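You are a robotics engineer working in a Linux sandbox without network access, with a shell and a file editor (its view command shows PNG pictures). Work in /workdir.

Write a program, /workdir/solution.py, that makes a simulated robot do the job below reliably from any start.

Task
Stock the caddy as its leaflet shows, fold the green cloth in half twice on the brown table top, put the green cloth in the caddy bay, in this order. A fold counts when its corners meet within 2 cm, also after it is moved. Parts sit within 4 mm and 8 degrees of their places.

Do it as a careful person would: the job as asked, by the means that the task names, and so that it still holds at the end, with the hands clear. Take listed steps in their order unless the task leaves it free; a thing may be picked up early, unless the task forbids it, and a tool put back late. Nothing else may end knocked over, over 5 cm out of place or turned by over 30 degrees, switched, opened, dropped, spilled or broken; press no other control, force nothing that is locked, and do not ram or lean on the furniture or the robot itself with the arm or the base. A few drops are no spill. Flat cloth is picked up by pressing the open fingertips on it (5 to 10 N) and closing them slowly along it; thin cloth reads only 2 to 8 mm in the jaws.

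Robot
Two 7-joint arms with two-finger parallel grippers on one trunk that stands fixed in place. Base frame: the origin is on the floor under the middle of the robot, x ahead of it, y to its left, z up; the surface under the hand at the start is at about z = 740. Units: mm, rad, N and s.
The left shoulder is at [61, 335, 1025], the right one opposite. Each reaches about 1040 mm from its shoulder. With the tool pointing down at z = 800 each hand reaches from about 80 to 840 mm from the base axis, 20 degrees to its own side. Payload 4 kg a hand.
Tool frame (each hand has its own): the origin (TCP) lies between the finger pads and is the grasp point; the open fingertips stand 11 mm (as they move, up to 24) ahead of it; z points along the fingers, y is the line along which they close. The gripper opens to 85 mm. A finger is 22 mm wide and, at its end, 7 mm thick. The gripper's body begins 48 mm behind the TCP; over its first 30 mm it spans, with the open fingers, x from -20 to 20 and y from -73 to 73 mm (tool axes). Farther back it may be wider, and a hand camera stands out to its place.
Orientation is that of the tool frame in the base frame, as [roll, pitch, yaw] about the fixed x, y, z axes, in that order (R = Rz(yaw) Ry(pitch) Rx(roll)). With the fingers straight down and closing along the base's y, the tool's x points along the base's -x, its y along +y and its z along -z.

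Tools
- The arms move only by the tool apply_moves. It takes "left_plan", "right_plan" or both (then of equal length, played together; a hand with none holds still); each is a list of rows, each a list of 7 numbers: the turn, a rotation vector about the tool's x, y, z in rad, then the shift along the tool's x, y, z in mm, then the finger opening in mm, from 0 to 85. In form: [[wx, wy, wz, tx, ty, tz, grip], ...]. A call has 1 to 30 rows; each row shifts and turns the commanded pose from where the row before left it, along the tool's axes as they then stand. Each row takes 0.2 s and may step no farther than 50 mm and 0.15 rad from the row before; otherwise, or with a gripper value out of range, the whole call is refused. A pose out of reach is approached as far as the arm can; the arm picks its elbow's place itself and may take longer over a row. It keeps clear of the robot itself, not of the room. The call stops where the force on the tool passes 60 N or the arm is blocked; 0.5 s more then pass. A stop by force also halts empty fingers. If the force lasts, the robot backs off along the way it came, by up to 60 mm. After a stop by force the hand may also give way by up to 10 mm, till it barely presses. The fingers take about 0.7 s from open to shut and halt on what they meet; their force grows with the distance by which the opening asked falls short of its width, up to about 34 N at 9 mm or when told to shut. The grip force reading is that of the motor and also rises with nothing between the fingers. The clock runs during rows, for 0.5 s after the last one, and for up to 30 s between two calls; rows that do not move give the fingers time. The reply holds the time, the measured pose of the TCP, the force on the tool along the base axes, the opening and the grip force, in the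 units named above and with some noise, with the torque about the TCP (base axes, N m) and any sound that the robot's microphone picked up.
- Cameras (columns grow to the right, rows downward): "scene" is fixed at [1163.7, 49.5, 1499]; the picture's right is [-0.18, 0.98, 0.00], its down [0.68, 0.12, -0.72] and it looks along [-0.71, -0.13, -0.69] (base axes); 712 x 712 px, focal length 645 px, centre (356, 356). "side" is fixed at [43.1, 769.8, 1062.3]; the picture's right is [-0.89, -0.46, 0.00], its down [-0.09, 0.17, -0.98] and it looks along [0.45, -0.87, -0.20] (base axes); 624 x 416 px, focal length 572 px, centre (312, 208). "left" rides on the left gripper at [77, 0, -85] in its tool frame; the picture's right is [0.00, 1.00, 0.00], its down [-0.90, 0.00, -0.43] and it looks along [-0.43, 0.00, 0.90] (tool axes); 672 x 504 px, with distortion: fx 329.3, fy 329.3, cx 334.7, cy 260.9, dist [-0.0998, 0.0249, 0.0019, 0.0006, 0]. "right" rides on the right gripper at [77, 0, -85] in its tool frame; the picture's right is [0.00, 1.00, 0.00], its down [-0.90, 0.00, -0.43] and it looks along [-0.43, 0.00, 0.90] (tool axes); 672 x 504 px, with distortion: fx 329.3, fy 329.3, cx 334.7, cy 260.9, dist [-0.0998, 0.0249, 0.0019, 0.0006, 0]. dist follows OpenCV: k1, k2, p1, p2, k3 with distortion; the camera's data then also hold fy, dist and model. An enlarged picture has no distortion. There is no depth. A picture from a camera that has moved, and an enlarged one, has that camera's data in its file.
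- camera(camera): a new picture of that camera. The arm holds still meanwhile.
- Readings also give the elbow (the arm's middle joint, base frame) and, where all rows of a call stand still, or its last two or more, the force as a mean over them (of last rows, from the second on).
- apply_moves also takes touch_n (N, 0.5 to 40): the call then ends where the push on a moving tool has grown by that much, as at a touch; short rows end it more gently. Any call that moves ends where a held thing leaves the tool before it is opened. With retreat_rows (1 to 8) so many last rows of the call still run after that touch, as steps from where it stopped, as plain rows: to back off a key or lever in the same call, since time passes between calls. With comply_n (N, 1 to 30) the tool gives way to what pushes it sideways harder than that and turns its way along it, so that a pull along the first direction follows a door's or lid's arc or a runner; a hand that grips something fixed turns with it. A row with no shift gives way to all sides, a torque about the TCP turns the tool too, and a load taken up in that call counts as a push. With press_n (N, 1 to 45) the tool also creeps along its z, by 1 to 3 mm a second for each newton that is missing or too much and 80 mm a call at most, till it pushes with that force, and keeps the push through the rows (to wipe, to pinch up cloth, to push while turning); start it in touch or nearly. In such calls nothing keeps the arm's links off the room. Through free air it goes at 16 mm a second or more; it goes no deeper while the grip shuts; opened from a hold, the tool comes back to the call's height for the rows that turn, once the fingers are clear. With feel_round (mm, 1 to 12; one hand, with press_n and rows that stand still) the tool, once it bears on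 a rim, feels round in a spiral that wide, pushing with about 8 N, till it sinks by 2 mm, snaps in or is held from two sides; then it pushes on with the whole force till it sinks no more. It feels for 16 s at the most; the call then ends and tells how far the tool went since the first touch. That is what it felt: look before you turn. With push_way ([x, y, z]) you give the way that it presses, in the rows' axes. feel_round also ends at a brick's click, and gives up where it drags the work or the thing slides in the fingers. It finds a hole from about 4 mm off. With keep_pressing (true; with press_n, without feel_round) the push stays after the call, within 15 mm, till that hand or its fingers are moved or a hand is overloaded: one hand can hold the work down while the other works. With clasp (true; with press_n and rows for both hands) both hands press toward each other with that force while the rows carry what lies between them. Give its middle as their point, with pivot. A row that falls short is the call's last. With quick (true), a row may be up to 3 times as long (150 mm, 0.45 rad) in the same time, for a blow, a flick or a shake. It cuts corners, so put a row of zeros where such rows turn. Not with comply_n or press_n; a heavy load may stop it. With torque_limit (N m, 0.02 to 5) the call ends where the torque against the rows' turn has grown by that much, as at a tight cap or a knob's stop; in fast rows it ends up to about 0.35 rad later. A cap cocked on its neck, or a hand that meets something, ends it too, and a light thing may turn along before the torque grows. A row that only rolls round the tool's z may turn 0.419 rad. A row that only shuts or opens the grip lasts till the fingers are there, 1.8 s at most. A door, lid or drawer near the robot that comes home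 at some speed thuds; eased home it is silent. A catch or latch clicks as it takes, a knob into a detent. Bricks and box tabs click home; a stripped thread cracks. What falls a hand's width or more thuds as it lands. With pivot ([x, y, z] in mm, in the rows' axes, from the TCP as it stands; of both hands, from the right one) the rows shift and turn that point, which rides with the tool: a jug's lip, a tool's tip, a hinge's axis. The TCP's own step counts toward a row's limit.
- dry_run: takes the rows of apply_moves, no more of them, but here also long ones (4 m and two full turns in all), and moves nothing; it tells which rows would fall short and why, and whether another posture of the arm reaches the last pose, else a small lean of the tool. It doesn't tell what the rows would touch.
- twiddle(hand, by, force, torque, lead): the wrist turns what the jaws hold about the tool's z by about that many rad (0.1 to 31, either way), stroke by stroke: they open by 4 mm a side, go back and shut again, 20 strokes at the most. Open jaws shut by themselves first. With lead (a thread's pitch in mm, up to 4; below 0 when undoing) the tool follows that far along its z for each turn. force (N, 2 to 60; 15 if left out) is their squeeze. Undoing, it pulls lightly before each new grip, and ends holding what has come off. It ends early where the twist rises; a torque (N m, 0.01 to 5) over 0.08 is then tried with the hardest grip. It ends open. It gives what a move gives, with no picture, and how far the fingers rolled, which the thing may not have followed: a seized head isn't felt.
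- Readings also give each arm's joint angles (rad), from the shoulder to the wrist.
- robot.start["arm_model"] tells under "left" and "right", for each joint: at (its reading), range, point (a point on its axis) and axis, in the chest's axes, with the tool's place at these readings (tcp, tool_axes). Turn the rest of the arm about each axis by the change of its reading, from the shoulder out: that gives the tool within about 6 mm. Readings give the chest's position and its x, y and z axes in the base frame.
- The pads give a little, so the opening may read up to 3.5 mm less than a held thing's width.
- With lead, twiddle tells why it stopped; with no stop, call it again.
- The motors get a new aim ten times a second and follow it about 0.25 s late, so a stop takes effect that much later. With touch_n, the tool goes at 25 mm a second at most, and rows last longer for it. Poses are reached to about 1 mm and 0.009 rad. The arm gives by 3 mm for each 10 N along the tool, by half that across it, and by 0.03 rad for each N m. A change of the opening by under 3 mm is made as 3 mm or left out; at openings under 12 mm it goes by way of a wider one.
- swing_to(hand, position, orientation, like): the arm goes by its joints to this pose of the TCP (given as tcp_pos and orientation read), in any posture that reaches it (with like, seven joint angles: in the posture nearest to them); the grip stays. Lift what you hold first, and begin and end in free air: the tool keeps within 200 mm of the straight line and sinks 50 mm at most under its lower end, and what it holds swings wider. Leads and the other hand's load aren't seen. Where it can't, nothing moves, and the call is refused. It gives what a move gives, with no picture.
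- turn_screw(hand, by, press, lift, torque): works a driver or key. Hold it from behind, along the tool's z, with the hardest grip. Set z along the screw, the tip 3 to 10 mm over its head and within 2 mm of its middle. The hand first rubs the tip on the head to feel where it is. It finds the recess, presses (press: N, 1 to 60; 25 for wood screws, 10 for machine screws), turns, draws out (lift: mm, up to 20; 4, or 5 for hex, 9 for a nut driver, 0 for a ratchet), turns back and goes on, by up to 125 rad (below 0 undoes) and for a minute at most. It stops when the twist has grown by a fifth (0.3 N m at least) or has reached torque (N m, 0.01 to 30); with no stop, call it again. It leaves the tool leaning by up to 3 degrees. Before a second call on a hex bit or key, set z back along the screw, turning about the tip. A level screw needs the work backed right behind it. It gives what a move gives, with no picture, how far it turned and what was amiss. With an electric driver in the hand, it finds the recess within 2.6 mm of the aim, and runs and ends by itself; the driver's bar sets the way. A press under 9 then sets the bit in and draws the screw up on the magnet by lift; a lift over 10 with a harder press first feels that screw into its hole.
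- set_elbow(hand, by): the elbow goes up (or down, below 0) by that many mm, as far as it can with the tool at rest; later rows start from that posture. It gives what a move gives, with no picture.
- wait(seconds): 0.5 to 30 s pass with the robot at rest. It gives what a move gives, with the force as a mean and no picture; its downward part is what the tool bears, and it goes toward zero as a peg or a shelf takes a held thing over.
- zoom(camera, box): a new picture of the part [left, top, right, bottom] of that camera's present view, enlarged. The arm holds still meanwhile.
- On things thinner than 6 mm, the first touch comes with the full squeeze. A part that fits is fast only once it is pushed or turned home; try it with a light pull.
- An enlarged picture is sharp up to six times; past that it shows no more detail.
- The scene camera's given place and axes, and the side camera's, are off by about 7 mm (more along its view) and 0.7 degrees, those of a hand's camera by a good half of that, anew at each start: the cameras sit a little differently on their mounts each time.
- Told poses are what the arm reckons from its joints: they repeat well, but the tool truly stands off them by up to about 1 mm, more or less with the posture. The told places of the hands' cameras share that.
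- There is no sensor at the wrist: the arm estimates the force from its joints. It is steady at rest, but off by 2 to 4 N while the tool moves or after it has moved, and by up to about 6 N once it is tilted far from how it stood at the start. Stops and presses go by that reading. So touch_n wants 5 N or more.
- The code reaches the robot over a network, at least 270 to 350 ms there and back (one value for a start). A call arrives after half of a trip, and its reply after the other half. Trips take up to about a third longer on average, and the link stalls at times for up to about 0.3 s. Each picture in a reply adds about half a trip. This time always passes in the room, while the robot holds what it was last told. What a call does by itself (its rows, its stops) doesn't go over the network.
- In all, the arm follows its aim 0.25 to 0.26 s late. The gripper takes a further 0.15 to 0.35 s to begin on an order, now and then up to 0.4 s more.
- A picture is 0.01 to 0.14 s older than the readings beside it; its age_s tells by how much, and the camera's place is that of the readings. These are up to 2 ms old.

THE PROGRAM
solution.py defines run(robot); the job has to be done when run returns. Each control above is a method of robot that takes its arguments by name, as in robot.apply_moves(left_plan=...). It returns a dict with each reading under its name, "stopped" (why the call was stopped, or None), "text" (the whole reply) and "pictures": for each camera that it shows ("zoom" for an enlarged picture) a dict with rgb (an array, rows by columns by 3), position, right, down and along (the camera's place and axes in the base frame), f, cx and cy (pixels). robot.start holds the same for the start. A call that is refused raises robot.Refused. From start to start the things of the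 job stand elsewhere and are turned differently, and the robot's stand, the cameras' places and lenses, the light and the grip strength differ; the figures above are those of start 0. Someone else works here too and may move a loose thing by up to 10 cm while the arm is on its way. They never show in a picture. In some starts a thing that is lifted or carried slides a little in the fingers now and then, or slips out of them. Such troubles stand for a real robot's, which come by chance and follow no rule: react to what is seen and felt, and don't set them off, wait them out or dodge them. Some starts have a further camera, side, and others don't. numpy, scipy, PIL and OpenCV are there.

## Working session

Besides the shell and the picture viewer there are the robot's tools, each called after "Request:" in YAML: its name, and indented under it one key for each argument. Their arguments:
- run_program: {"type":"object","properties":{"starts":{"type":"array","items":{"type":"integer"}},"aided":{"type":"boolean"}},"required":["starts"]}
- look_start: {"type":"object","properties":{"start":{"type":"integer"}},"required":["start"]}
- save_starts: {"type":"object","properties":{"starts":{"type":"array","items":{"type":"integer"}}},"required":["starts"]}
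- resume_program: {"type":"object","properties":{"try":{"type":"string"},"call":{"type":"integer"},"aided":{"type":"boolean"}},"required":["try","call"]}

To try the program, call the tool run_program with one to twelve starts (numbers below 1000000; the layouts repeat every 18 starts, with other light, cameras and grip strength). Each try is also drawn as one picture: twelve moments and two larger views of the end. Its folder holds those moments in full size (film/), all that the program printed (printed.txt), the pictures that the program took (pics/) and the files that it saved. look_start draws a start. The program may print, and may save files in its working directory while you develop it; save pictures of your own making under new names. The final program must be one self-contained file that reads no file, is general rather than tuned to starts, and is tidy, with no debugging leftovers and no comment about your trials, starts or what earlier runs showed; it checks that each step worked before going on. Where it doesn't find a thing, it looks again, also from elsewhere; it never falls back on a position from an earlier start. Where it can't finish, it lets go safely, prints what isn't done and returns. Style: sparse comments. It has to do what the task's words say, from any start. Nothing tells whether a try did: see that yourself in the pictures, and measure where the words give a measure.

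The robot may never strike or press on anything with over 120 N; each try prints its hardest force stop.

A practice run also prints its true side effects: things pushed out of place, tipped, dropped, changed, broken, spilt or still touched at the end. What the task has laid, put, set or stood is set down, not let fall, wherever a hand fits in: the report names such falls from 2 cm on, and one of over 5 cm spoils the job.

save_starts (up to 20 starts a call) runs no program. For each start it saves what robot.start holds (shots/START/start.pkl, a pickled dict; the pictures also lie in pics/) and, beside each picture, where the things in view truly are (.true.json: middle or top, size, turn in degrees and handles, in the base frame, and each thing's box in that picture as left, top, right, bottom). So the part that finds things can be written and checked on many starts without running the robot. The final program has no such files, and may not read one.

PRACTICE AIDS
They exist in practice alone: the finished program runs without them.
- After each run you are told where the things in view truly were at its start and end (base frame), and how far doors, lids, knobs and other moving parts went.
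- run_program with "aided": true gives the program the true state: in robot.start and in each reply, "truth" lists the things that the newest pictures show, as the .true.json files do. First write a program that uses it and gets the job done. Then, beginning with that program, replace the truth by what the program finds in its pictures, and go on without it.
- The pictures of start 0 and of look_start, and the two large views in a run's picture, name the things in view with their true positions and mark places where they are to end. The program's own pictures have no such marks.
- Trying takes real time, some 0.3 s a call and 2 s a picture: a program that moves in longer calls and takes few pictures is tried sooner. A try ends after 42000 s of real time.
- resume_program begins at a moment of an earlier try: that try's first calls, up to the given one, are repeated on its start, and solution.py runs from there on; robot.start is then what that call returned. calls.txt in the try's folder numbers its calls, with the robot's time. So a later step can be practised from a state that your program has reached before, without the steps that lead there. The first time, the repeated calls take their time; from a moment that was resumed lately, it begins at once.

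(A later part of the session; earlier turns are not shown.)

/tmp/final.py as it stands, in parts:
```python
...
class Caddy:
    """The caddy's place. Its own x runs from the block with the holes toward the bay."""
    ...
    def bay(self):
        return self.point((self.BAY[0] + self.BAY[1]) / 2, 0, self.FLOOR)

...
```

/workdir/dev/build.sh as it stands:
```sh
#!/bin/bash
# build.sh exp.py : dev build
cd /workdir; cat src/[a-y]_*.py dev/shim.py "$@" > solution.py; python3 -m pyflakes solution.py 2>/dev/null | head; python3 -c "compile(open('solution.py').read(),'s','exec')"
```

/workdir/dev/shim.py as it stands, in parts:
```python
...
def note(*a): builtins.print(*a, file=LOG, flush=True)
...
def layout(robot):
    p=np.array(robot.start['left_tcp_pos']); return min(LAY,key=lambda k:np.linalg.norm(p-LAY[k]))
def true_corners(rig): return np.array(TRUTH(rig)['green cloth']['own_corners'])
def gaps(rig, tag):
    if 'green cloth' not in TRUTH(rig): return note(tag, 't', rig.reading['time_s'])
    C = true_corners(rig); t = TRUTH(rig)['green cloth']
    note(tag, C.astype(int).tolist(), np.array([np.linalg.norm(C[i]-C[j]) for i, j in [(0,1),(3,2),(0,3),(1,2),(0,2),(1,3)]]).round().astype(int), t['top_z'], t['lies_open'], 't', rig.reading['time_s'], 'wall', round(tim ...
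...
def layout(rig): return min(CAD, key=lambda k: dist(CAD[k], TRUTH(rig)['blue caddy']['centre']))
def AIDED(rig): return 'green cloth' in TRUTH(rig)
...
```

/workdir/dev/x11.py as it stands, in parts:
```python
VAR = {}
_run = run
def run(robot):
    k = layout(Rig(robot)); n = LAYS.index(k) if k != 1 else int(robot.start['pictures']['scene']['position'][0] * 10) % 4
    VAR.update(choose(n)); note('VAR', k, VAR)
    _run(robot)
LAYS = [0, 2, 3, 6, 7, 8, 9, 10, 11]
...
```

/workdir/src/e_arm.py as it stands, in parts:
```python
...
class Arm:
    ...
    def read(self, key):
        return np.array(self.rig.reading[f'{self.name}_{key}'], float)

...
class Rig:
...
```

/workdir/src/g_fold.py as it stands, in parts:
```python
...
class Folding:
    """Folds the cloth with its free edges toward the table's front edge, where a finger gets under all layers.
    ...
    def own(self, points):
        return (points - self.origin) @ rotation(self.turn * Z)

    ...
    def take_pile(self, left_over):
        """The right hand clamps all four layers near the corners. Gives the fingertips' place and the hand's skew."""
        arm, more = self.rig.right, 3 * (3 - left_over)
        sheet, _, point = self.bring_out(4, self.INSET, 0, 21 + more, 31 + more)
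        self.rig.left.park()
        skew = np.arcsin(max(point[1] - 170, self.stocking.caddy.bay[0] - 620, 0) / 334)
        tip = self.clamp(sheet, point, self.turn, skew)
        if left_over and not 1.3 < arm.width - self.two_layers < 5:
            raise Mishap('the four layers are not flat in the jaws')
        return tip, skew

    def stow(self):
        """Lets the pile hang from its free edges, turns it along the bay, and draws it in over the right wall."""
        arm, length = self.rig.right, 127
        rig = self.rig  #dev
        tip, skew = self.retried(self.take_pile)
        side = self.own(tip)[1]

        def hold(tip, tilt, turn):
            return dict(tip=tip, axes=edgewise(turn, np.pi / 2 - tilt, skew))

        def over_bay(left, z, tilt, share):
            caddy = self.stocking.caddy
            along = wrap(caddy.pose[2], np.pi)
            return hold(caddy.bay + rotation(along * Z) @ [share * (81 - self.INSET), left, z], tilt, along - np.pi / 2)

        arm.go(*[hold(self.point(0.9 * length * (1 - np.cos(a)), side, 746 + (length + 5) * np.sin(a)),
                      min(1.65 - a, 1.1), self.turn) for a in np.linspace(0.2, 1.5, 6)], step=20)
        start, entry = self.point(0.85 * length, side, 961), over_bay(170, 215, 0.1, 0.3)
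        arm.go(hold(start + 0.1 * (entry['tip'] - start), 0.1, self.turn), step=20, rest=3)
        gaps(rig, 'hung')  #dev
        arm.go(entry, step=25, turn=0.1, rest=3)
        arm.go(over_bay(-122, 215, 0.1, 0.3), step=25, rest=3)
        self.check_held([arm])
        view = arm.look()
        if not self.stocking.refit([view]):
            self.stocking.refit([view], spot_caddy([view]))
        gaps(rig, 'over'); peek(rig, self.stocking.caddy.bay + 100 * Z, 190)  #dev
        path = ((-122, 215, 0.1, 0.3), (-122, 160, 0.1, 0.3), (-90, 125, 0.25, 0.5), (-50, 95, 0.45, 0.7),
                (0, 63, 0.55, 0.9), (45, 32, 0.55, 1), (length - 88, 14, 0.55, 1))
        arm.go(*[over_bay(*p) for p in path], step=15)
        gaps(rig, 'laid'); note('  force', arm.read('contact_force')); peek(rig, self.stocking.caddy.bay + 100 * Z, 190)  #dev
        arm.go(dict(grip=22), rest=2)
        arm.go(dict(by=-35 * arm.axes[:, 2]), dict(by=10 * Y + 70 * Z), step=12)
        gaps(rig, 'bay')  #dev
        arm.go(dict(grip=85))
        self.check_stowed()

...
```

```bash
cd /workdir && python3 - <<'EOF'
p='src/g_fold.py'; s=open(p).read()
s=s.replace("self.stocking.caddy.bay[0] - 620, 0)","self.stocking.caddy.bay[0] - self.INSET - 570, 0)")
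s=s.replace("arm, length = self.rig.right, 127\n","arm, length, high = self.rig.right, 127, 252 - 0.75 * self.INSET\n")
s=s.replace("side, 961), over_bay(170, 215, 0.1, 0.3)","side, Caddy.FLOOR + high), over_bay(170, high, 0.1, 0.3)")
s=s.replace("over_bay(-122, 215, 0.1, 0.3), step=25","over_bay(-122, high, 0.1, 0.3), step=25").replace("path = ((-122, 215, 0.1, 0.3)","path = ((-122, high, 0.1, 0.3)")
s=s.replace("gaps(rig, 'hung')  #dev","gaps(rig, 'hung'); flap(rig, 'hung')  #dev").replace("gaps(rig, 'over');","gaps(rig, 'over'); flap(rig, 'over');").replace("gaps(rig, 'laid');","gaps(rig, 'laid'); flap(rig, 'laid');")
s=s.replace("        side = self.own(tip)[1]\n\n        def hold","        side = self.own(tip)[1]\n        flap(rig, 'clamp')  #dev\n\n        def hold")
open(p,'w').write(s)
open('dev/shim.py','a').write('''def flap(rig, tag):
    if AIDED(rig):
        arm = rig.right; note('FLAP', tag, ((true_corners(rig) - arm.position) @ arm.axes - 24 * Z).round().astype(int).tolist())
''')
open('dev/x13.py','w').write('''_run = run
def run(robot):
    k = layout(Rig(robot)); Folding.INSET = (33, 41)[(k + k // 6) % 2]; note('VAR', k, Folding.INSET)
    _run(robot)
''')
EOF
diff src/g_fold.py dev/g_fold_033.py | grep -c '^<'; dev/build.sh dev/x13.py
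```

```text
9
```

Request:
run_program:
  starts: [330,331,332,333,334,335,336,337,338,339,340,341]
  aided: true

```text
start 330: the program ran to its end; ended at 399 s after 197 calls; force stops 0; side effects: none; picture: runs/038_start330/film.png
truly, at the start (base frame, mm): blue caddy middle [521.0, -358.0, 773.0], turned -84.0 degrees; filler tub middle [379.0, -185.0, 761.0], turned -3.0 degrees; roller sleeve middle [668.0, -192.0, 778.0], turned 33.0 degrees; stain bottle middle [540.0, -196.0, 773.0], turned -97.0 degrees; green cloth middle [526.0, 93.0, 741.0], its own corners [[371.0, -101.0, 741.0], [676.0, -91.0, 741.0], [672.0, 274.0, 741.0], [367.0, 264.0, 741.0]], 100% lying open; brown table top top [680.0, 175.0, 740.0], turned -90.0 degrees; caddy bay top [556.0, -354.0, 746.0], turned -84.0 degrees; white mailer right inner wall middle [490.0, 337.0, 741.0], turned to 0.0 degrees (shut 90.0, open 0.0); white mailer right wall top middle [490.0, 369.0, 741.0], turned to 0.0 degrees (shut 90.0, open 0.0); white mailer right outer wall middle [490.0, 402.0, 741.0], turned to -0.0 degrees (shut 90.0, open 0.0); white mailer right back ear middle [575.0, 410.0, 741.0], turned to 0.0 degrees (shut 90.0, open 0.0); leaflet middle [855.0, -109.0, 873.0], turned -98.0 degrees; white mailer right front ear middle [405.0, 410.0, 741.0], turned to -0.0 degrees (shut 90.0, open 0.0); white mailer right lid wing middle [661.0, 422.0, 741.0], turned to 0.0 degrees (shut 90.0, open 0.0)
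truly, at the end (base frame, mm): blue caddy middle [521.0, -358.0, 773.0], turned -83.0 degrees; filler tub middle [389.0, -314.0, 767.0], turned -48.0 degrees; roller sleeve middle [395.0, -379.0, 800.0], turned -69.0 degrees; stain bottle middle [401.0, -435.0, 779.0], turned -23.0 degrees; green cloth middle [571.0, -366.0, 755.0], its own corners [[628.0, -267.0, 750.0], [624.0, -277.0, 752.0], [626.0, -273.0, 747.0], [620.0, -274.0, 748.0]], 25% lying open; brown table top top [680.0, 175.0, 740.0], turned -90.0 degrees; caddy bay top [556.0, -354.0, 746.0], turned -83.0 degrees; white mailer front wall middle [404.0, 520.0, 741.0], turned to 0.0 degrees (shut 90.0, open 0.0); white mailer right front ear middle [405.0, 410.0, 741.0], turned to -0.0 degrees (shut 90.0, open 0.0); white mailer middle [490.0, 520.0, 741.0], turned -90.0 degrees; white mailer right outer wall middle [490.0, 402.0, 741.0], turned to -0.0 degrees (shut 90.0, open 0.0); white mailer left front ear middle [405.0, 630.0, 741.0], turned to -0.0 degrees (shut 90.0, open 0.0); white mailer right wall top middle [490.0, 369.0, 741.0], turned to 0.0 degrees (shut 90.0, open 0.0); white mailer right inner wall middle [490.0, 337.0, 741.0], turned to 0.0 degrees (shut 90.0, open 0.0); white mailer left outer wall middle [490.0, 638.0, 741.0], turned to -0.0 degrees (shut 90.0, open 0.0); white mailer back wall middle [576.0, 520.0, 741.0], turned to -0.0 degrees (shut 90.0, open 0.0)
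truly, parts that move: white mailer right inner wall turns from 90 (shut) to 0 (open) degrees: 0 at the start, 0 to 0 on the way, 0 at the end; white mailer right wall top turns from 90 (shut) to 0 (open) degrees: 0 at the start, 0 to 0 on the way, 0 at the end; white mailer right outer wall turns from 90 (shut) to 0 (open) degrees: -0 at the start, -0 to -0 on the way, -0 at the end; white mailer right back ear turns from 90 (shut) to 0 (open) degrees: 0 at the start, 0 to 0 on the way, 0 at the end; white mailer right front ear turns from 90 (shut) to 0 (open) degrees: -0 at the start, -0 to -0 on the way, -0 at the end; white mailer right lid wing turns from 90 (shut) to 0 (open) degrees: 0 at the start, 0 to 0 on the way, 0 at the end; white mailer front wall turns from 90 (shut) to 0 (open) degrees: 0 at the start, 0 to 0 on the way, 0 at the end; white mailer left front ear turns from 90 (shut) to 0 (open) degrees: -0 at the start, -0 to -0 on the way, -0 at the end

start 331: the program ran to its end; ended at 296 s after 139 calls; force stops 0; side effects: none; picture: runs/038_start331/film.png
truly, at the start (base frame, mm): blue caddy middle [538.0, -224.0, 773.0], turned -89.0 degrees; filler tub middle [614.0, -35.0, 761.0], turned -85.0 degrees; roller sleeve middle [734.0, -25.0, 778.0], turned 23.0 degrees; stain bottle middle [514.0, -86.0, 773.0], turned -84.0 degrees; green cloth middle [544.0, 197.0, 741.0], its own corners [[389.0, 3.0, 741.0], [694.0, 13.0, 741.0], [690.0, 377.0, 741.0], [386.0, 368.0, 741.0]], 100% lying open; brown table top top [680.0, 325.0, 740.0], turned -90.0 degrees; caddy bay top [573.0, -223.0, 746.0], turned -89.0 degrees; white mailer right inner wall middle [490.0, 487.0, 741.0], turned to 0.0 degrees (shut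 90.0, open 0.0); white mailer right wall top middle [490.0, 519.0, 741.0], turned to 0.0 degrees (shut 90.0, open 0.0); white mailer right outer wall middle [490.0, 552.0, 741.0], turned to -0.0 degrees (shut 90.0, open 0.0); leaflet middle [873.0, 107.0, 873.0], turned -91.0 degrees; white mailer right back ear middle [574.0, 560.0, 741.0], turned to 0.0 degrees (shut 90.0, open 0.0); white mailer right front ear middle [405.0, 560.0, 741.0], turned to -0.0 degrees (shut 90.0, open 0.0)
truly, at the end (base frame, mm): blue caddy middle [538.0, -224.0, 773.0], turned -89.0 degrees; filler tub middle [408.0, -166.0, 767.0], turned -137.0 degrees; roller sleeve middle [409.0, -233.0, 800.0], turned 25.0 degrees; stain bottle middle [412.0, -289.0, 779.0], turned -89.0 degrees; green cloth middle [595.0, -240.0, 760.0], its own corners [[649.0, -143.0, 750.0], [643.0, -150.0, 752.0], [654.0, -146.0, 747.0], [647.0, -147.0, 749.0]], 23% lying open; brown table top top [680.0, 325.0, 740.0], turned -90.0 degrees; caddy bay top [573.0, -223.0, 746.0], turned -89.0 degrees; white mailer right front ear middle [405.0, 560.0, 741.0], turned to -0.0 degrees (shut 90.0, open 0.0); white mailer right inner wall middle [490.0, 487.0, 741.0], turned to 0.0 degrees (shut 90.0, open 0.0); white mailer right wall top middle [490.0, 519.0, 741.0], turned to 0.0 degrees (shut 90.0, open 0.0); white mailer right outer wall middle [490.0, 552.0, 741.0], turned to -0.0 degrees (shut 90.0, open 0.0); white mailer front wall middle [404.0, 670.0, 741.0], turned to 0.0 degrees (shut 90.0, open 0.0); white mailer right back ear middle [574.0, 560.0, 741.0], turned to 0.0 degrees (shut 90.0, open 0.0); white mailer middle [490.0, 670.0, 741.0], turned -90.0 degrees; white mailer back wall middle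 [576.0, 670.0, 741.0], turned to -0.0 degrees (shut 90.0, open 0.0); white mailer right lid wing middle [661.0, 572.0, 741.0], turned to 0.0 degrees (shut 90.0, open 0.0)
truly, parts that move: white mailer right inner wall turns from 90 (shut) to 0 (open) degrees: 0 at the start, 0 to 0 on the way, 0 at the end; white mailer right wall top turns from 90 (shut) to 0 (open) degrees: 0 at the start, 0 to 0 on the way, 0 at the end; white mailer right outer wall turns from 90 (shut) to 0 (open) degrees: -0 at the start, -0 to -0 on the way, -0 at the end; white mailer right back ear turns from 90 (shut) to 0 (open) degrees: 0 at the start, 0 to 0 on the way, 0 at the end; white mailer right front ear turns from 90 (shut) to 0 (open) degrees: -0 at the start, -0 to -0 on the way, -0 at the end; white mailer front wall turns from 90 (shut) to 0 (open) degrees: 0 at the start, 0 to 0 on the way, 0 at the end; white mailer back wall turns from 90 (shut) to 0 (open) degrees: -0 at the start, -0 to -0 on the way, -0 at the end; white mailer right lid wing turns from 90 (shut) to 0 (open) degrees: 0 at the start, 0 to 0 on the way, 0 at the end

start 332: the program ran to its end; ended at 325 s after 153 calls; force stops 0; side effects: none; picture: runs/038_start332/film.png
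truly, at the start (base frame, mm): blue caddy middle [557.0, -333.0, 773.0], turned -90.0 degrees; filler tub middle [455.0, -171.0, 761.0], turned -71.0 degrees; roller sleeve middle [569.0, -161.0, 778.0], turned -18.0 degrees; stain bottle middle [690.0, -114.0, 773.0], turned -45.0 degrees; green cloth middle [534.0, 130.0, 741.0], its own corners [[397.0, -77.0, 741.0], [700.0, -40.0, 741.0], [663.0, 323.0, 741.0], [361.0, 286.0, 741.0]], 100% lying open; brown table top top [680.0, 225.0, 740.0], turned -90.0 degrees; caddy bay top [592.0, -333.0, 746.0], turned -90.0 degrees
truly, at the end (base frame, mm): blue caddy middle [556.0, -333.0, 773.0], turned -90.0 degrees; filler tub middle [429.0, -273.0, 767.0], turned -122.0 degrees; roller sleeve middle [428.0, -339.0, 800.0], turned -35.0 degrees; stain bottle middle [429.0, -396.0, 779.0], turned -111.0 degrees; green cloth middle [606.0, -343.0, 757.0], its own corners [[668.0, -253.0, 749.0], [663.0, -259.0, 752.0], [669.0, -250.0, 747.0], [661.0, -252.0, 749.0]], 25% lying open; brown table top top [680.0, 225.0, 740.0], turned -90.0 degrees; caddy bay top [591.0, -333.0, 746.0], turned -90.0 degrees; white mailer right front ear middle [405.0, 460.0, 741.0], turned to -0.0 degrees (shut 90.0, open 0.0); white mailer front wall middle [404.0, 570.0, 741.0], turned to 0.0 degrees (shut 90.0, open 0.0); white mailer right outer wall middle [490.0, 452.0, 741.0], turned to -0.0 degrees (shut 90.0, open 0.0); white mailer right wall top middle [490.0, 419.0, 741.0], turned to 0.0 degrees (shut 90.0, open 0.0); white mailer middle [490.0, 570.0, 741.0], turned -90.0 degrees; white mailer right inner wall middle [490.0, 387.0, 741.0], turned to 0.0 degrees (shut 90.0, open 0.0); white mailer right back ear middle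 [574.0, 460.0, 741.0], turned to 0.0 degrees (shut 90.0, open 0.0); white mailer left front ear middle [405.0, 680.0, 741.0], turned to -0.0 degrees (shut 90.0, open 0.0); white mailer back wall middle [576.0, 570.0, 741.0], turned to -0.0 degrees (shut 90.0, open 0.0)
truly, parts that move: white mailer right front ear turns from 90 (shut) to 0 (open) degrees: -0 at the start, -0 to -0 on the way, -0 at the end; white mailer front wall turns from 90 (shut) to 0 (open) degrees: 0 at the start, 0 to 0 on the way, 0 at the end; white mailer right outer wall turns from 90 (shut) to 0 (open) degrees: -0 at the start, -0 to -0 on the way, -0 at the end; white mailer right wall top turns from 90 (shut) to 0 (open) degrees: 0 at the start, 0 to 0 on the way, 0 at the end; white mailer right inner wall turns from 90 (shut) to 0 (open) degrees: 0 at the start, 0 to 0 on the way, 0 at the end; white mailer right back ear turns from 90 (shut) to 0 (open) degrees: 0 at the start, 0 to 0 on the way, 0 at the end; white mailer left front ear turns from 90 (shut) to 0 (open) degrees: -0 at the start, -0 to -0 on the way, -0 at the end; white mailer back wall turns from 90 (shut) to 0 (open) degrees: -0 at the start, -0 to -0 on the way, -0 at the end

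start 333: the program ran to its end; ended at 292 s after 139 calls; force stops 0; side effects: none; picture: runs/038_start333/film.png
truly, at the start (base frame, mm): blue caddy middle [604.0, -321.0, 773.0], turned -92.0 degrees; filler tub middle [782.0, -122.0, 761.0], turned 38.0 degrees; roller sleeve middle [479.0, -118.0, 778.0], turned 3.0 degrees; stain bottle middle [594.0, -117.0, 773.0], turned 131.0 degrees; green cloth middle [594.0, 123.0, 741.0], its own corners [[485.0, -100.0, 741.0], [780.0, -24.0, 741.0], [697.0, 331.0, 741.0], [402.0, 255.0, 741.0]], 100% lying open; brown table top top [730.0, 225.0, 740.0], turned -90.0 degrees; caddy bay top [639.0, -322.0, 746.0], turned -92.0 degrees
truly, at the end (base frame, mm): blue caddy middle [604.0, -321.0, 773.0], turned -92.0 degrees; filler tub middle [478.0, -256.0, 767.0], turned -6.0 degrees; roller sleeve middle [476.0, -322.0, 800.0], turned -30.0 degrees; stain bottle middle [474.0, -380.0, 779.0], turned -155.0 degrees; green cloth middle [653.0, -340.0, 758.0], its own corners [[714.0, -252.0, 751.0], [706.0, -257.0, 752.0], [722.0, -249.0, 747.0], [715.0, -250.0, 749.0]], 25% lying open; brown table top top [730.0, 225.0, 740.0], turned -90.0 degrees; caddy bay top [639.0, -322.0, 746.0], turned -92.0 degrees; white mailer right front ear middle [455.0, 460.0, 741.0], turned to -0.0 degrees (shut 90.0, open 0.0); white mailer front wall middle [454.0, 570.0, 741.0], turned to 0.0 degrees (shut 90.0, open 0.0); white mailer right outer wall middle [540.0, 452.0, 741.0], turned to -0.0 degrees (shut 90.0, open 0.0); white mailer right wall top middle [540.0, 419.0, 741.0], turned to 0.0 degrees (shut 90.0, open 0.0); white mailer middle [540.0, 570.0, 741.0], turned -90.0 degrees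; white mailer right inner wall middle [540.0, 387.0, 741.0], turned to 0.0 degrees (shut 90.0, open 0.0); white mailer left front ear middle [455.0, 680.0, 741.0], turned to -0.0 degrees (shut 90.0, open 0.0); white mailer right back ear middle [624.0, 460.0, 741.0], turned to 0.0 degrees (shut 90.0, open 0.0); white mailer back wall middle [626.0, 570.0, 741.0], turned to -0.0 degrees (shut 90.0, open 0.0)
truly, parts that move: white mailer right front ear turns from 90 (shut) to 0 (open) degrees: -0 at the start, -0 to -0 on the way, -0 at the end; white mailer front wall turns from 90 (shut) to 0 (open) degrees: 0 at the start, 0 to 0 on the way, 0 at the end; white mailer right outer wall turns from 90 (shut) to 0 (open) degrees: -0 at the start, -0 to -0 on the way, -0 at the end; white mailer right wall top turns from 90 (shut) to 0 (open) degrees: 0 at the start, 0 to 0 on the way, 0 at the end; white mailer right inner wall turns from 90 (shut) to 0 (open) degrees: 0 at the start, 0 to 0 on the way, 0 at the end; white mailer left front ear turns from 90 (shut) to 0 (open) degrees: -0 at the start, -0 to -0 on the way, -0 at the end; white mailer right back ear turns from 90 (shut) to 0 (open) degrees: 0 at the start, 0 to 0 on the way, 0 at the end; white mailer back wall turns from 90 (shut) to 0 (open) degrees: -0 at the start, -0 to -0 on the way, -0 at the end

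start 334: the program ran to its end; ended at 288 s after 139 calls; force stops 0; side effects: none; picture: runs/038_start334/film.png
truly, at the start (base frame, mm): blue caddy middle [553.0, -318.0, 773.0], turned -89.0 degrees; filler tub middle [372.0, -129.0, 761.0], turned 5.0 degrees; roller sleeve middle [582.0, -113.0, 778.0], turned -75.0 degrees; stain bottle middle [433.0, -138.0, 773.0], turned -106.0 degrees; green cloth middle [544.0, 156.0, 741.0], its own corners [[371.0, -24.0, 741.0], [676.0, -41.0, 741.0], [705.0, 323.0, 741.0], [400.0, 340.0, 741.0]], 100% lying open; brown table top top [680.0, 225.0, 740.0], turned -90.0 degrees; caddy bay top [588.0, -318.0, 746.0], turned -89.0 degrees; white mailer right inner wall middle [490.0, 387.0, 741.0], turned to 0.0 degrees (shut 90.0, open 0.0); white mailer right wall top middle [490.0, 419.0, 741.0], turned to 0.0 degrees (shut 90.0, open 0.0); white mailer right outer wall middle [490.0, 452.0, 741.0], turned to -0.0 degrees (shut 90.0, open 0.0); white mailer right back ear middle [574.0, 460.0, 741.0], turned to 0.0 degrees (shut 90.0, open 0.0); white mailer right front ear middle [405.0, 460.0, 741.0], turned to -0.0 degrees (shut 90.0, open 0.0); white mailer right lid wing middle [661.0, 472.0, 741.0], turned to 0.0 degrees (shut 90.0, open 0.0)
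truly, at the end (base frame, mm): blue caddy middle [553.0, -319.0, 773.0], turned -88.0 degrees; filler tub middle [424.0, -262.0, 767.0], turned -46.0 degrees; roller sleeve middle [425.0, -329.0, 800.0], turned -103.0 degrees; stain bottle middle [427.0, -385.0, 779.0], turned -44.0 degrees; green cloth middle [599.0, -327.0, 755.0], its own corners [[666.0, -238.0, 749.0], [658.0, -244.0, 752.0], [664.0, -238.0, 747.0], [658.0, -240.0, 749.0]], 24% lying open; brown table top top [680.0, 225.0, 740.0], turned -90.0 degrees; caddy bay top [588.0, -318.0, 746.0], turned -88.0 degrees; white mailer right front ear middle [405.0, 460.0, 741.0], turned to -0.0 degrees (shut 90.0, open 0.0); white mailer front wall middle [404.0, 570.0, 741.0], turned to 0.0 degrees (shut 90.0, open 0.0); white mailer right outer wall middle [490.0, 452.0, 741.0], turned to -0.0 degrees (shut 90.0, open 0.0); white mailer right wall top middle [490.0, 419.0, 741.0], turned to 0.0 degrees (shut 90.0, open 0.0); white mailer middle [490.0, 570.0, 741.0], turned -90.0 degrees; white mailer right inner wall middle [490.0, 387.0, 741.0], turned to 0.0 degrees (shut 90.0, open 0.0); white mailer right back ear middle [574.0, 460.0, 741.0], turned to 0.0 degrees (shut 90.0, open 0.0); white mailer left front ear middle [405.0, 680.0, 741.0], turned to -0.0 degrees (shut 90.0, open 0.0); white mailer back wall middle [576.0, 570.0, 741.0], turned to -0.0 degrees (shut 90.0, open 0.0)
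truly, parts that move: white mailer right inner wall turns from 90 (shut) to 0 (open) degrees: 0 at the start, 0 to 0 on the way, 0 at the end; white mailer right wall top turns from 90 (shut) to 0 (open) degrees: 0 at the start, 0 to 0 on the way, 0 at the end; white mailer right outer wall turns from 90 (shut) to 0 (open) degrees: -0 at the start, -0 to -0 on the way, -0 at the end; white mailer right back ear turns from 90 (shut) to 0 (open) degrees: 0 at the start, 0 to 0 on the way, 0 at the end; white mailer right front ear turns from 90 (shut) to 0 (open) degrees: -0 at the start, -0 to -0 on the way, -0 at the end; white mailer right lid wing turns from 90 (shut) to 0 (open) degrees: 0 at the start, 0 to 0 on the way, 0 at the end; white mailer front wall turns from 90 (shut) to 0 (open) degrees: 0 at the start, 0 to 0 on the way, 0 at the end; white mailer left front ear turns from 90 (shut) to 0 (open) degrees: -0 at the start, -0 to -0 on the way, -0 at the end

start 335: the program ran to its end; ended at 301 s after 142 calls; force stops 0; side effects: none; picture: runs/038_start335/film.png
truly, at the start (base frame, mm): blue caddy middle [550.0, -361.0, 773.0], turned -89.0 degrees; filler tub middle [467.0, -205.0, 761.0], turned -88.0 degrees; roller sleeve middle [606.0, -198.0, 778.0], turned -101.0 degrees; stain bottle middle [400.0, -214.0, 773.0], turned 140.0 degrees; green cloth middle [550.0, 95.0, 741.0], its own corners [[424.0, -119.0, 741.0], [724.0, -66.0, 741.0], [670.0, 294.0, 741.0], [369.0, 242.0, 741.0]], 100% lying open; brown table top top [680.0, 175.0, 740.0], turned -90.0 degrees; caddy bay top [585.0, -360.0, 746.0], turned -89.0 degrees; white mailer right inner wall middle [490.0, 337.0, 741.0], turned to 0.0 degrees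 (shut 90.0, open 0.0); white mailer right wall top middle [490.0, 369.0, 741.0], turned to 0.0 degrees (shut 90.0, open 0.0); white mailer right outer wall middle [490.0, 402.0, 741.0], turned to -0.0 degrees (shut 90.0, open 0.0)
truly, at the end (base frame, mm): blue caddy middle [550.0, -361.0, 773.0], turned -89.0 degrees; filler tub middle [421.0, -304.0, 767.0], turned -178.0 degrees; roller sleeve middle [423.0, -369.0, 800.0], turned -114.0 degrees; stain bottle middle [424.0, -425.0, 779.0], turned 171.0 degrees; green cloth middle [598.0, -374.0, 755.0], its own corners [[661.0, -282.0, 750.0], [656.0, -292.0, 753.0], [662.0, -281.0, 747.0], [658.0, -286.0, 749.0]], 26% lying open; brown table top top [680.0, 175.0, 740.0], turned -90.0 degrees; caddy bay top [585.0, -360.0, 746.0], turned -89.0 degrees; white mailer front wall middle [404.0, 520.0, 741.0], turned to 0.0 degrees (shut 90.0, open 0.0); white mailer right front ear middle [405.0, 410.0, 741.0], turned to -0.0 degrees (shut 90.0, open 0.0); white mailer middle [490.0, 520.0, 741.0], turned -90.0 degrees; white mailer right outer wall middle [490.0, 402.0, 741.0], turned to -0.0 degrees (shut 90.0, open 0.0); white mailer left front ear middle [405.0, 630.0, 741.0], turned to -0.0 degrees (shut 90.0, open 0.0); white mailer right wall top middle [490.0, 369.0, 741.0], turned to 0.0 degrees (shut 90.0, open 0.0); white mailer right inner wall middle [490.0, 337.0, 741.0], turned to 0.0 degrees (shut 90.0, open 0.0); white mailer left outer wall middle [490.0, 638.0, 741.0], turned to -0.0 degrees (shut 90.0, open 0.0); white mailer back wall middle [576.0, 520.0, 741.0], turned to -0.0 degrees (shut 90.0, open 0.0)
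truly, parts that move: white mailer right inner wall turns from 90 (shut) to 0 (open) degrees: 0 at the start, 0 to 0 on the way, 0 at the end; white mailer right wall top turns from 90 (shut) to 0 (open) degrees: 0 at the start, 0 to 0 on the way, 0 at the end; white mailer right outer wall turns from 90 (shut) to 0 (open) degrees: -0 at the start, -0 to -0 on the way, -0 at the end; white mailer front wall turns from 90 (shut) to 0 (open) degrees: 0 at the start, 0 to 0 on the way, 0 at the end; white mailer right front ear turns from 90 (shut) to 0 (open) degrees: -0 at the start, -0 to -0 on the way, -0 at the end; white mailer left outer wall turns from 90 (shut) to 0 (open) degrees: -0 at the start, -0 to -0 on the way, -0 at the end; white mailer back wall turns from 90 (shut) to 0 (open) degrees: -0 at the start, -0 to -0 on the way, -0 at the end; white mailer right back ear turns from 90 (shut) to 0 (open) degrees: 0 at the start, 0 to 0 on the way, 0 at the end

start 336: the program ran to its end; ended at 367 s after 179 calls; force stops 0; side effects: none; picture: runs/038_start336/film.png
truly, at the start (base frame, mm): blue caddy middle [587.0, -319.0, 773.0], turned -94.0 degrees; filler tub middle [425.0, -130.0, 761.0], turned 13.0 degrees; roller sleeve middle [685.0, -116.0, 778.0], turned 152.0 degrees; stain bottle middle [605.0, -160.0, 773.0], turned -123.0 degrees; green cloth middle [539.0, 150.0, 741.0], its own corners [[426.0, -71.0, 741.0], [722.0, -1.0, 741.0], [646.0, 356.0, 741.0], [350.0, 285.0, 741.0]], 100% lying open; brown table top top [680.0, 225.0, 740.0], turned -90.0 degrees; caddy bay top [622.0, -321.0, 746.0], turned -94.0 degrees; white mailer right inner wall middle [490.0, 387.0, 741.0], turned to 0.0 degrees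 (shut 90.0, open 0.0); white mailer right wall top middle [490.0, 419.0, 741.0], turned to 0.0 degrees (shut 90.0, open 0.0)
truly, at the end (base frame, mm): blue caddy middle [587.0, -319.0, 773.0], turned -94.0 degrees; filler tub middle [463.0, -251.0, 767.0], turned -44.0 degrees; roller sleeve middle [459.0, -316.0, 800.0], turned 139.0 degrees; stain bottle middle [455.0, -373.0, 779.0], turned 12.0 degrees; green cloth middle [640.0, -338.0, 757.0], its own corners [[701.0, -244.0, 750.0], [698.0, -251.0, 752.0], [705.0, -252.0, 747.0], [697.0, -252.0, 748.0]], 23% lying open; brown table top top [680.0, 225.0, 740.0], turned -90.0 degrees; caddy bay top [622.0, -321.0, 746.0], turned -94.0 degrees; white mailer right front ear middle [405.0, 460.0, 741.0], turned to -0.0 degrees (shut 90.0, open 0.0); white mailer front wall middle [404.0, 570.0, 741.0], turned to 0.0 degrees (shut 90.0, open 0.0); white mailer right outer wall middle [490.0, 452.0, 741.0], turned to -0.0 degrees (shut 90.0, open 0.0); white mailer right wall top middle [490.0, 419.0, 741.0], turned to 0.0 degrees (shut 90.0, open 0.0); white mailer middle [490.0, 570.0, 741.0], turned -90.0 degrees; white mailer right inner wall middle [490.0, 387.0, 741.0], turned to 0.0 degrees (shut 90.0, open 0.0); white mailer right back ear middle [575.0, 460.0, 741.0], turned to 0.0 degrees (shut 90.0, open 0.0); white mailer back wall middle [576.0, 570.0, 741.0], turned to -0.0 degrees (shut 90.0, open 0.0); white mailer right lid wing middle [661.0, 471.0, 741.0], turned to 0.0 degrees (shut 90.0, open 0.0)
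truly, parts that move: white mailer right inner wall turns from 90 (shut) to 0 (open) degrees: 0 at the start, 0 to 0 on the way, 0 at the end; white mailer right wall top turns from 90 (shut) to 0 (open) degrees: 0 at the start, 0 to 0 on the way, 0 at the end; white mailer right front ear turns from 90 (shut) to 0 (open) degrees: -0 at the start, -0 to -0 on the way, -0 at the end; white mailer front wall turns from 90 (shut) to 0 (open) degrees: 0 at the start, 0 to 0 on the way, 0 at the end; white mailer right outer wall turns from 90 (shut) to 0 (open) degrees: -0 at the start, -0 to -0 on the way, -0 at the end; white mailer right back ear turns from 90 (shut) to 0 (open) degrees: 0 at the start, 0 to 0 on the way, 0 at the end; white mailer back wall turns from 90 (shut) to 0 (open) degrees: -0 at the start, -0 to -0 on the way, -0 at the end; white mailer right lid wing turns from 90 (shut) to 0 (open) degrees: 0 at the start, 0 to 0 on the way, 0 at the end

start 337: the program ran to its end; ended at 404 s after 186 calls; force stops 0; side effects: none; picture: runs/038_start337/film.png
truly, at the start (base frame, mm): blue caddy middle [600.0, -366.0, 773.0], turned -93.0 degrees; filler tub middle [566.0, -213.0, 761.0], turned -97.0 degrees; roller sleeve middle [642.0, -174.0, 778.0], turned 138.0 degrees; stain bottle middle [476.0, -198.0, 773.0], turned 135.0 degrees; green cloth middle [586.0, 109.0, 741.0], its own corners [[454.0, -101.0, 741.0], [756.0, -57.0, 741.0], [711.0, 305.0, 741.0], [409.0, 261.0, 741.0]], 100% lying open; brown table top top [730.0, 175.0, 740.0], turned -90.0 degrees; caddy bay top [635.0, -368.0, 746.0], turned -93.0 degrees; white mailer right inner wall middle [540.0, 337.0, 741.0], turned to 0.0 degrees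 (shut 90.0, open 0.0)
truly, at the end (base frame, mm): blue caddy middle [531.0, -385.0, 773.0], turned -93.0 degrees; filler tub middle [550.0, -384.0, 770.0], turned -94.0 degrees; roller sleeve middle [642.0, -174.0, 778.0], turned 138.0 degrees; stain bottle middle [476.0, -198.0, 773.0], turned 135.0 degrees; green cloth middle [586.0, 109.0, 741.0], its own corners [[454.0, -101.0, 741.0], [756.0, -57.0, 741.0], [711.0, 305.0, 741.0], [409.0, 261.0, 741.0]], 100% lying open; brown table top top [730.0, 175.0, 740.0], turned -90.0 degrees; caddy bay top [566.0, -387.0, 746.0], turned -93.0 degrees; white mailer front wall middle [454.0, 520.0, 741.0], turned to 0.0 degrees (shut 90.0, open 0.0); white mailer right front ear middle [455.0, 410.0, 741.0], turned to -0.0 degrees (shut 90.0, open 0.0); white mailer middle [540.0, 520.0, 741.0], turned -90.0 degrees; white mailer left front ear middle [455.0, 630.0, 741.0], turned to -0.0 degrees (shut 90.0, open 0.0); white mailer right outer wall middle [540.0, 402.0, 741.0], turned to -0.0 degrees (shut 90.0, open 0.0); white mailer right wall top middle [540.0, 369.0, 741.0], turned to 0.0 degrees (shut 90.0, open 0.0); white mailer right inner wall middle [540.0, 337.0, 741.0], turned to 0.0 degrees (shut 90.0, open 0.0); white mailer left outer wall middle [540.0, 638.0, 741.0], turned to -0.0 degrees (shut 90.0, open 0.0); white mailer back wall middle [626.0, 520.0, 741.0], turned to -0.0 degrees (shut 90.0, open 0.0)
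truly, parts that move: white mailer right inner wall turns from 90 (shut) to 0 (open) degrees: 0 at the start, 0 to 0 on the way, 0 at the end; white mailer front wall turns from 90 (shut) to 0 (open) degrees: 0 at the start, 0 to 0 on the way, 0 at the end; white mailer right front ear turns from 90 (shut) to 0 (open) degrees: -0 at the start, -0 to -0 on the way, -0 at the end; white mailer left front ear turns from 90 (shut) to 0 (open) degrees: -0 at the start, -0 to -0 on the way, -0 at the end; white mailer right outer wall turns from 90 (shut) to 0 (open) degrees: -0 at the start, -0 to -0 on the way, -0 at the end; white mailer right wall top turns from 90 (shut) to 0 (open) degrees: 0 at the start, 0 to 0 on the way, 0 at the end; white mailer left outer wall turns from 90 (shut) to 0 (open) degrees: -0 at the start, -0 to -0 on the way, -0 at the end; white mailer back wall turns from 90 (shut) to 0 (open) degrees: -0 at the start, -0 to -0 on the way, -0 at the end
Stopped, because the filler tub could not be seated. Not done: seat the filler tub, seat the roller sleeve, seat the stain bottle, fold the cloth once, fold it again, lay it in the bay.

start 338: the program ran to its end; ended at 297 s after 139 calls; force stops 0; side effects: none; picture: runs/038_start338/film.png
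truly, at the start (base frame, mm): blue caddy middle [668.0, -265.0, 773.0], turned -90.0 degrees; filler tub middle [498.0, -110.0, 761.0], turned -163.0 degrees; roller sleeve middle [829.0, -106.0, 778.0], turned -6.0 degrees; stain bottle middle [622.0, -122.0, 773.0], turned 12.0 degrees; green cloth middle [609.0, 202.0, 741.0], its own corners [[465.0, 0.0, 741.0], [769.0, 27.0, 741.0], [745.0, 391.0, 741.0], [441.0, 364.0, 741.0]], 100% lying open; brown table top top [780.0, 275.0, 740.0], turned -90.0 degrees; caddy bay top [703.0, -266.0, 746.0], turned -90.0 degrees
truly, at the end (base frame, mm): blue caddy middle [668.0, -265.0, 773.0], turned -90.0 degrees; filler tub middle [541.0, -204.0, 767.0], turned 114.0 degrees; roller sleeve middle [540.0, -271.0, 800.0], turned -21.0 degrees; stain bottle middle [540.0, -326.0, 779.0], turned 4.0 degrees; green cloth middle [714.0, -278.0, 755.0], its own corners [[785.0, -194.0, 753.0], [778.0, -199.0, 754.0], [782.0, -191.0, 747.0], [779.0, -194.0, 749.0]], 25% lying open; brown table top top [780.0, 275.0, 740.0], turned -90.0 degrees; caddy bay top [703.0, -266.0, 746.0], turned -90.0 degrees; white mailer right front ear middle [505.0, 510.0, 741.0], turned to -0.0 degrees (shut 90.0, open 0.0); white mailer front wall middle [504.0, 620.0, 741.0], turned to 0.0 degrees (shut 90.0, open 0.0); white mailer right wall top middle [590.0, 469.0, 741.0], turned to 0.0 degrees (shut 90.0, open 0.0); white mailer right outer wall middle [590.0, 502.0, 741.0], turned to -0.0 degrees (shut 90.0, open 0.0); white mailer right inner wall middle [590.0, 437.0, 741.0], turned to 0.0 degrees (shut 90.0, open 0.0); white mailer middle [590.0, 620.0, 741.0], turned -90.0 degrees; white mailer left front ear middle [505.0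, 730.0, 741.0], turned to -0.0 degrees (shut 90.0, open 0.0); white mailer right back ear middle [674.0, 510.0, 741.0], turned to 0.0 degrees (shut 90.0, open 0.0); white mailer back wall middle [676.0, 620.0, 741.0], turned to -0.0 degrees (shut 90.0, open 0.0)
truly, parts that move: white mailer right front ear turns from 90 (shut) to 0 (open) degrees: -0 at the start, -0 to -0 on the way, -0 at the end; white mailer front wall turns from 90 (shut) to 0 (open) degrees: 0 at the start, 0 to 0 on the way, 0 at the end; white mailer right wall top turns from 90 (shut) to 0 (open) degrees: 0 at the start, 0 to 0 on the way, 0 at the end; white mailer right outer wall turns from 90 (shut) to 0 (open) degrees: -0 at the start, -0 to -0 on the way, -0 at the end; white mailer right inner wall turns from 90 (shut) to 0 (open) degrees: 0 at the start, 0 to 0 on the way, 0 at the end; white mailer left front ear turns from 90 (shut) to 0 (open) degrees: -0 at the start, -0 to -0 on the way, -0 at the end; white mailer right back ear turns from 90 (shut) to 0 (open) degrees: 0 at the start, 0 to 0 on the way, 0 at the end; white mailer back wall turns from 90 (shut) to 0 (open) degrees: -0 at the start, -0 to -0 on the way, -0 at the end

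start 339: the program ran to its end; ended at 409 s after 198 calls; force stops 0; side effects: none; picture: runs/038_start339/film.png
truly, at the start (base frame, mm): blue caddy middle [571.0, -253.0, 773.0], turned 90.0 degrees; filler tub middle [468.0, -81.0, 761.0], turned -104.0 degrees; roller sleeve middle [541.0, -69.0, 778.0], turned 39.0 degrees; stain bottle middle [703.0, -9.0, 774.0], turned -43.0 degrees; green cloth middle [593.0, 180.0, 741.0], its own corners [[430.0, -8.0, 741.0], [734.0, -10.0, 741.0], [745.0, 354.0, 741.0], [442.0, 357.0, 741.0]], 100% lying open; brown table top top [680.0, 275.0, 740.0], turned -90.0 degrees; caddy bay top [536.0, -253.0, 746.0], turned 90.0 degrees; white mailer right inner wall middle [490.0, 437.0, 741.0], turned to 0.0 degrees (shut 90.0, open 0.0); white mailer right wall top middle [490.0, 469.0, 741.0], turned to 0.0 degrees (shut 90.0, open 0.0)
truly, at the end (base frame, mm): blue caddy middle [571.0, -253.0, 773.0], turned 90.0 degrees; filler tub middle [698.0, -312.0, 767.0], turned 1.0 degrees; roller sleeve middle [699.0, -247.0, 800.0], turned 166.0 degrees; stain bottle middle [698.0, -190.0, 779.0], turned 172.0 degrees; green cloth middle [555.0, -263.0, 757.0], its own corners [[610.0, -169.0, 749.0], [604.0, -176.0, 752.0], [616.0, -174.0, 747.0], [610.0, -174.0, 748.0]], 24% lying open; brown table top top [680.0, 275.0, 740.0], turned -90.0 degrees; caddy bay top [536.0, -253.0, 746.0], turned 90.0 degrees; white mailer right front ear middle [405.0, 510.0, 741.0], turned to -0.0 degrees (shut 90.0, open 0.0); white mailer right wall top middle [490.0, 469.0, 741.0], turned to 0.0 degrees (shut 90.0, open 0.0); white mailer right outer wall middle [490.0, 502.0, 741.0], turned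 to -0.0 degrees (shut 90.0, open 0.0); white mailer right inner wall middle [490.0, 437.0, 741.0], turned to 0.0 degrees (shut 90.0, open 0.0); white mailer front wall middle [404.0, 620.0, 741.0], turned to 0.0 degrees (shut 90.0, open 0.0); white mailer middle [490.0, 620.0, 741.0], turned -90.0 degrees; white mailer right back ear middle [574.0, 510.0, 741.0], turned to 0.0 degrees (shut 90.0, open 0.0); white mailer back wall middle [576.0, 620.0, 741.0], turned to -0.0 degrees (shut 90.0, open 0.0); white mailer left front ear middle [405.0, 730.0, 741.0], turned to -0.0 degrees (shut 90.0, open 0.0)
truly, parts that move: white mailer right inner wall turns from 90 (shut) to 0 (open) degrees: 0 at the start, 0 to 0 on the way, 0 at the end; white mailer right wall top turns from 90 (shut) to 0 (open) degrees: 0 at the start, 0 to 0 on the way, 0 at the end; white mailer right front ear turns from 90 (shut) to 0 (open) degrees: -0 at the start, -0 to -0 on the way, -0 at the end; white mailer right outer wall turns from 90 (shut) to 0 (open) degrees: -0 at the start, -0 to -0 on the way, -0 at the end; white mailer front wall turns from 90 (shut) to 0 (open) degrees: 0 at the start, 0 to 0 on the way, 0 at the end; white mailer right back ear turns from 90 (shut) to 0 (open) degrees: 0 at the start, 0 to 0 on the way, 0 at the end; white mailer back wall turns from 90 (shut) to 0 (open) degrees: -0 at the start, -0 to -0 on the way, -0 at the end; white mailer left front ear turns from 90 (shut) to 0 (open) degrees: -0 at the start, -0 to -0 on the way, -0 at the end

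start 340: the program ran to its end; ended at 295 s after 139 calls; force stops 0; side effects: none; picture: runs/038_start340/film.png
truly, at the start (base frame, mm): blue caddy middle [568.0, -298.0, 773.0], turned -94.0 degrees; filler tub middle [510.0, -130.0, 761.0], turned 78.0 degrees; roller sleeve middle [750.0, -70.0, 778.0], turned -169.0 degrees; stain bottle middle [730.0, -134.0, 773.0], turned -177.0 degrees; green cloth middle [586.0, 166.0, 741.0], its own corners [[452.0, -43.0, 741.0], [754.0, -1.0, 741.0], [712.0, 361.0, 741.0], [411.0, 318.0, 741.0]], 100% lying open; brown table top top [730.0, 225.0, 740.0], turned -90.0 degrees; caddy bay top [603.0, -301.0, 746.0], turned -94.0 degrees; white mailer right inner wall middle [540.0, 387.0, 741.0], turned to 0.0 degrees (shut 90.0, open 0.0); white mailer right wall top middle [540.0, 419.0, 741.0], turned to 0.0 degrees (shut 90.0, open 0.0); white mailer right outer wall middle [540.0, 452.0, 741.0], turned to -0.0 degrees (shut 90.0, open 0.0); white mailer right front ear middle [455.0, 460.0, 741.0], turned to -0.0 degrees (shut 90.0, open 0.0); white mailer right back ear middle [624.0, 460.0, 741.0], turned to 0.0 degrees (shut 90.0, open 0.0)
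truly, at the end (base frame, mm): blue caddy middle [568.0, -298.0, 773.0], turned -94.0 degrees; filler tub middle [445.0, -230.0, 767.0], turned 21.0 degrees; roller sleeve middle [440.0, -295.0, 800.0], turned -176.0 degrees; stain bottle middle [437.0, -352.0, 779.0], turned 103.0 degrees; green cloth middle [623.0, -318.0, 758.0], its own corners [[689.0, -232.0, 750.0], [683.0, -239.0, 752.0], [689.0, -235.0, 747.0], [683.0, -237.0, 749.0]], 23% lying open; brown table top top [730.0, 225.0, 740.0], turned -90.0 degrees; caddy bay top [603.0, -300.0, 746.0], turned -94.0 degrees; white mailer right front ear middle [455.0, 460.0, 741.0], turned to -0.0 degrees (shut 90.0, open 0.0); white mailer front wall middle [454.0, 570.0, 741.0], turned to 0.0 degrees (shut 90.0, open 0.0); white mailer right outer wall middle [540.0, 452.0, 741.0], turned to -0.0 degrees (shut 90.0, open 0.0); white mailer right wall top middle [540.0, 419.0, 741.0], turned to 0.0 degrees (shut 90.0, open 0.0); white mailer middle [540.0, 570.0, 741.0], turned -90.0 degrees; white mailer right inner wall middle [540.0, 387.0, 741.0], turned to 0.0 degrees (shut 90.0, open 0.0); white mailer left front ear middle [455.0, 680.0, 741.0], turned to -0.0 degrees (shut 90.0, open 0.0); white mailer right back ear middle [624.0, 460.0, 741.0], turned to 0.0 degrees (shut 90.0, open 0.0); white mailer back wall middle [626.0, 570.0, 741.0], turned to -0.0 degrees (shut 90.0, open 0.0)
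truly, parts that move: white mailer right inner wall turns from 90 (shut) to 0 (open) degrees: 0 at the start, 0 to 0 on the way, 0 at the end; white mailer right wall top turns from 90 (shut) to 0 (open) degrees: 0 at the start, 0 to 0 on the way, 0 at the end; white mailer right outer wall turns from 90 (shut) to 0 (open) degrees: -0 at the start, -0 to -0 on the way, -0 at the end; white mailer right front ear turns from 90 (shut) to 0 (open) degrees: -0 at the start, -0 to -0 on the way, -0 at the end; white mailer right back ear turns from 90 (shut) to 0 (open) degrees: 0 at the start, 0 to 0 on the way, 0 at the end; white mailer front wall turns from 90 (shut) to 0 (open) degrees: 0 at the start, 0 to 0 on the way, 0 at the end; white mailer left front ear turns from 90 (shut) to 0 (open) degrees: -0 at the start, -0 to -0 on the way, -0 at the end; white mailer back wall turns from 90 (shut) to 0 (open) degrees: -0 at the start, -0 to -0 on the way, -0 at the end

start 341: the program ran to its end; ended at 299 s after 139 calls; force stops 0; side effects: none; picture: runs/038_start341/film.png
truly, at the start (base frame, mm): blue caddy middle [545.0, -367.0, 773.0], turned -89.0 degrees; filler tub middle [631.0, -197.0, 761.0], turned 122.0 degrees; roller sleeve middle [479.0, -162.0, 778.0], turned -133.0 degrees; stain bottle middle [405.0, -229.0, 773.0], turned -40.0 degrees; green cloth middle [557.0, 68.0, 741.0], its own corners [[380.0, -107.0, 741.0], [684.0, -132.0, 741.0], [722.0, 231.0, 741.0], [418.0, 255.0, 741.0]], 100% lying open; brown table top top [680.0, 175.0, 740.0], turned -90.0 degrees; caddy bay top [580.0, -367.0, 746.0], turned -89.0 degrees; white mailer right inner wall middle [490.0, 337.0, 741.0], turned to 0.0 degrees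 (shut 90.0, open 0.0); white mailer right wall top middle [490.0, 369.0, 741.0], turned to 0.0 degrees (shut 90.0, open 0.0); white mailer right outer wall middle [490.0, 402.0, 741.0], turned to -0.0 degrees (shut 90.0, open 0.0)
truly, at the end (base frame, mm): blue caddy middle [545.0, -367.0, 773.0], turned -89.0 degrees; filler tub middle [416.0, -309.0, 767.0], turned 86.0 degrees; roller sleeve middle [418.0, -375.0, 800.0], turned -162.0 degrees; stain bottle middle [419.0, -432.0, 779.0], turned -47.0 degrees; green cloth middle [590.0, -376.0, 755.0], its own corners [[665.0, -292.0, 748.0], [657.0, -299.0, 752.0], [661.0, -290.0, 747.0], [655.0, -291.0, 749.0]], 25% lying open; brown table top top [680.0, 175.0, 740.0], turned -90.0 degrees; caddy bay top [580.0, -367.0, 746.0], turned -89.0 degrees; white mailer front wall middle [404.0, 520.0, 741.0], turned to 0.0 degrees (shut 90.0, open 0.0); white mailer right front ear middle [405.0, 410.0, 741.0], turned to -0.0 degrees (shut 90.0, open 0.0); white mailer middle [490.0, 520.0, 741.0], turned -90.0 degrees; white mailer right outer wall middle [490.0, 402.0, 741.0], turned to -0.0 degrees (shut 90.0, open 0.0); white mailer right wall top middle [490.0, 369.0, 741.0], turned to 0.0 degrees (shut 90.0, open 0.0); white mailer right inner wall middle [490.0, 337.0, 741.0], turned to 0.0 degrees (shut 90.0, open 0.0); white mailer left outer wall middle [490.0, 638.0, 741.0], turned to -0.0 degrees (shut 90.0, open 0.0); white mailer back wall middle [576.0, 520.0, 741.0], turned to -0.0 degrees (shut 90.0, open 0.0); white mailer right back ear middle [575.0, 410.0, 741.0], turned to 0.0 degrees (shut 90.0, open 0.0)
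truly, parts that move: white mailer right inner wall turns from 90 (shut) to 0 (open) degrees: 0 at the start, 0 to 0 on the way, 0 at the end; white mailer right wall top turns from 90 (shut) to 0 (open) degrees: 0 at the start, 0 to 0 on the way, 0 at the end; white mailer right outer wall turns from 90 (shut) to 0 (open) degrees: -0 at the start, -0 to -0 on the way, -0 at the end; white mailer front wall turns from 90 (shut) to 0 (open) degrees: 0 at the start, 0 to 0 on the way, 0 at the end; white mailer right front ear turns from 90 (shut) to 0 (open) degrees: -0 at the start, -0 to -0 on the way, -0 at the end; white mailer left outer wall turns from 90 (shut) to 0 (open) degrees: -0 at the start, -0 to -0 on the way, -0 at the end; white mailer back wall turns from 90 (shut) to 0 (open) degrees: -0 at the start, -0 to -0 on the way, -0 at the end; white mailer right back ear turns from 90 (shut) to 0 (open) degrees: 0 at the start, 0 to 0 on the way, 0 at the end
```

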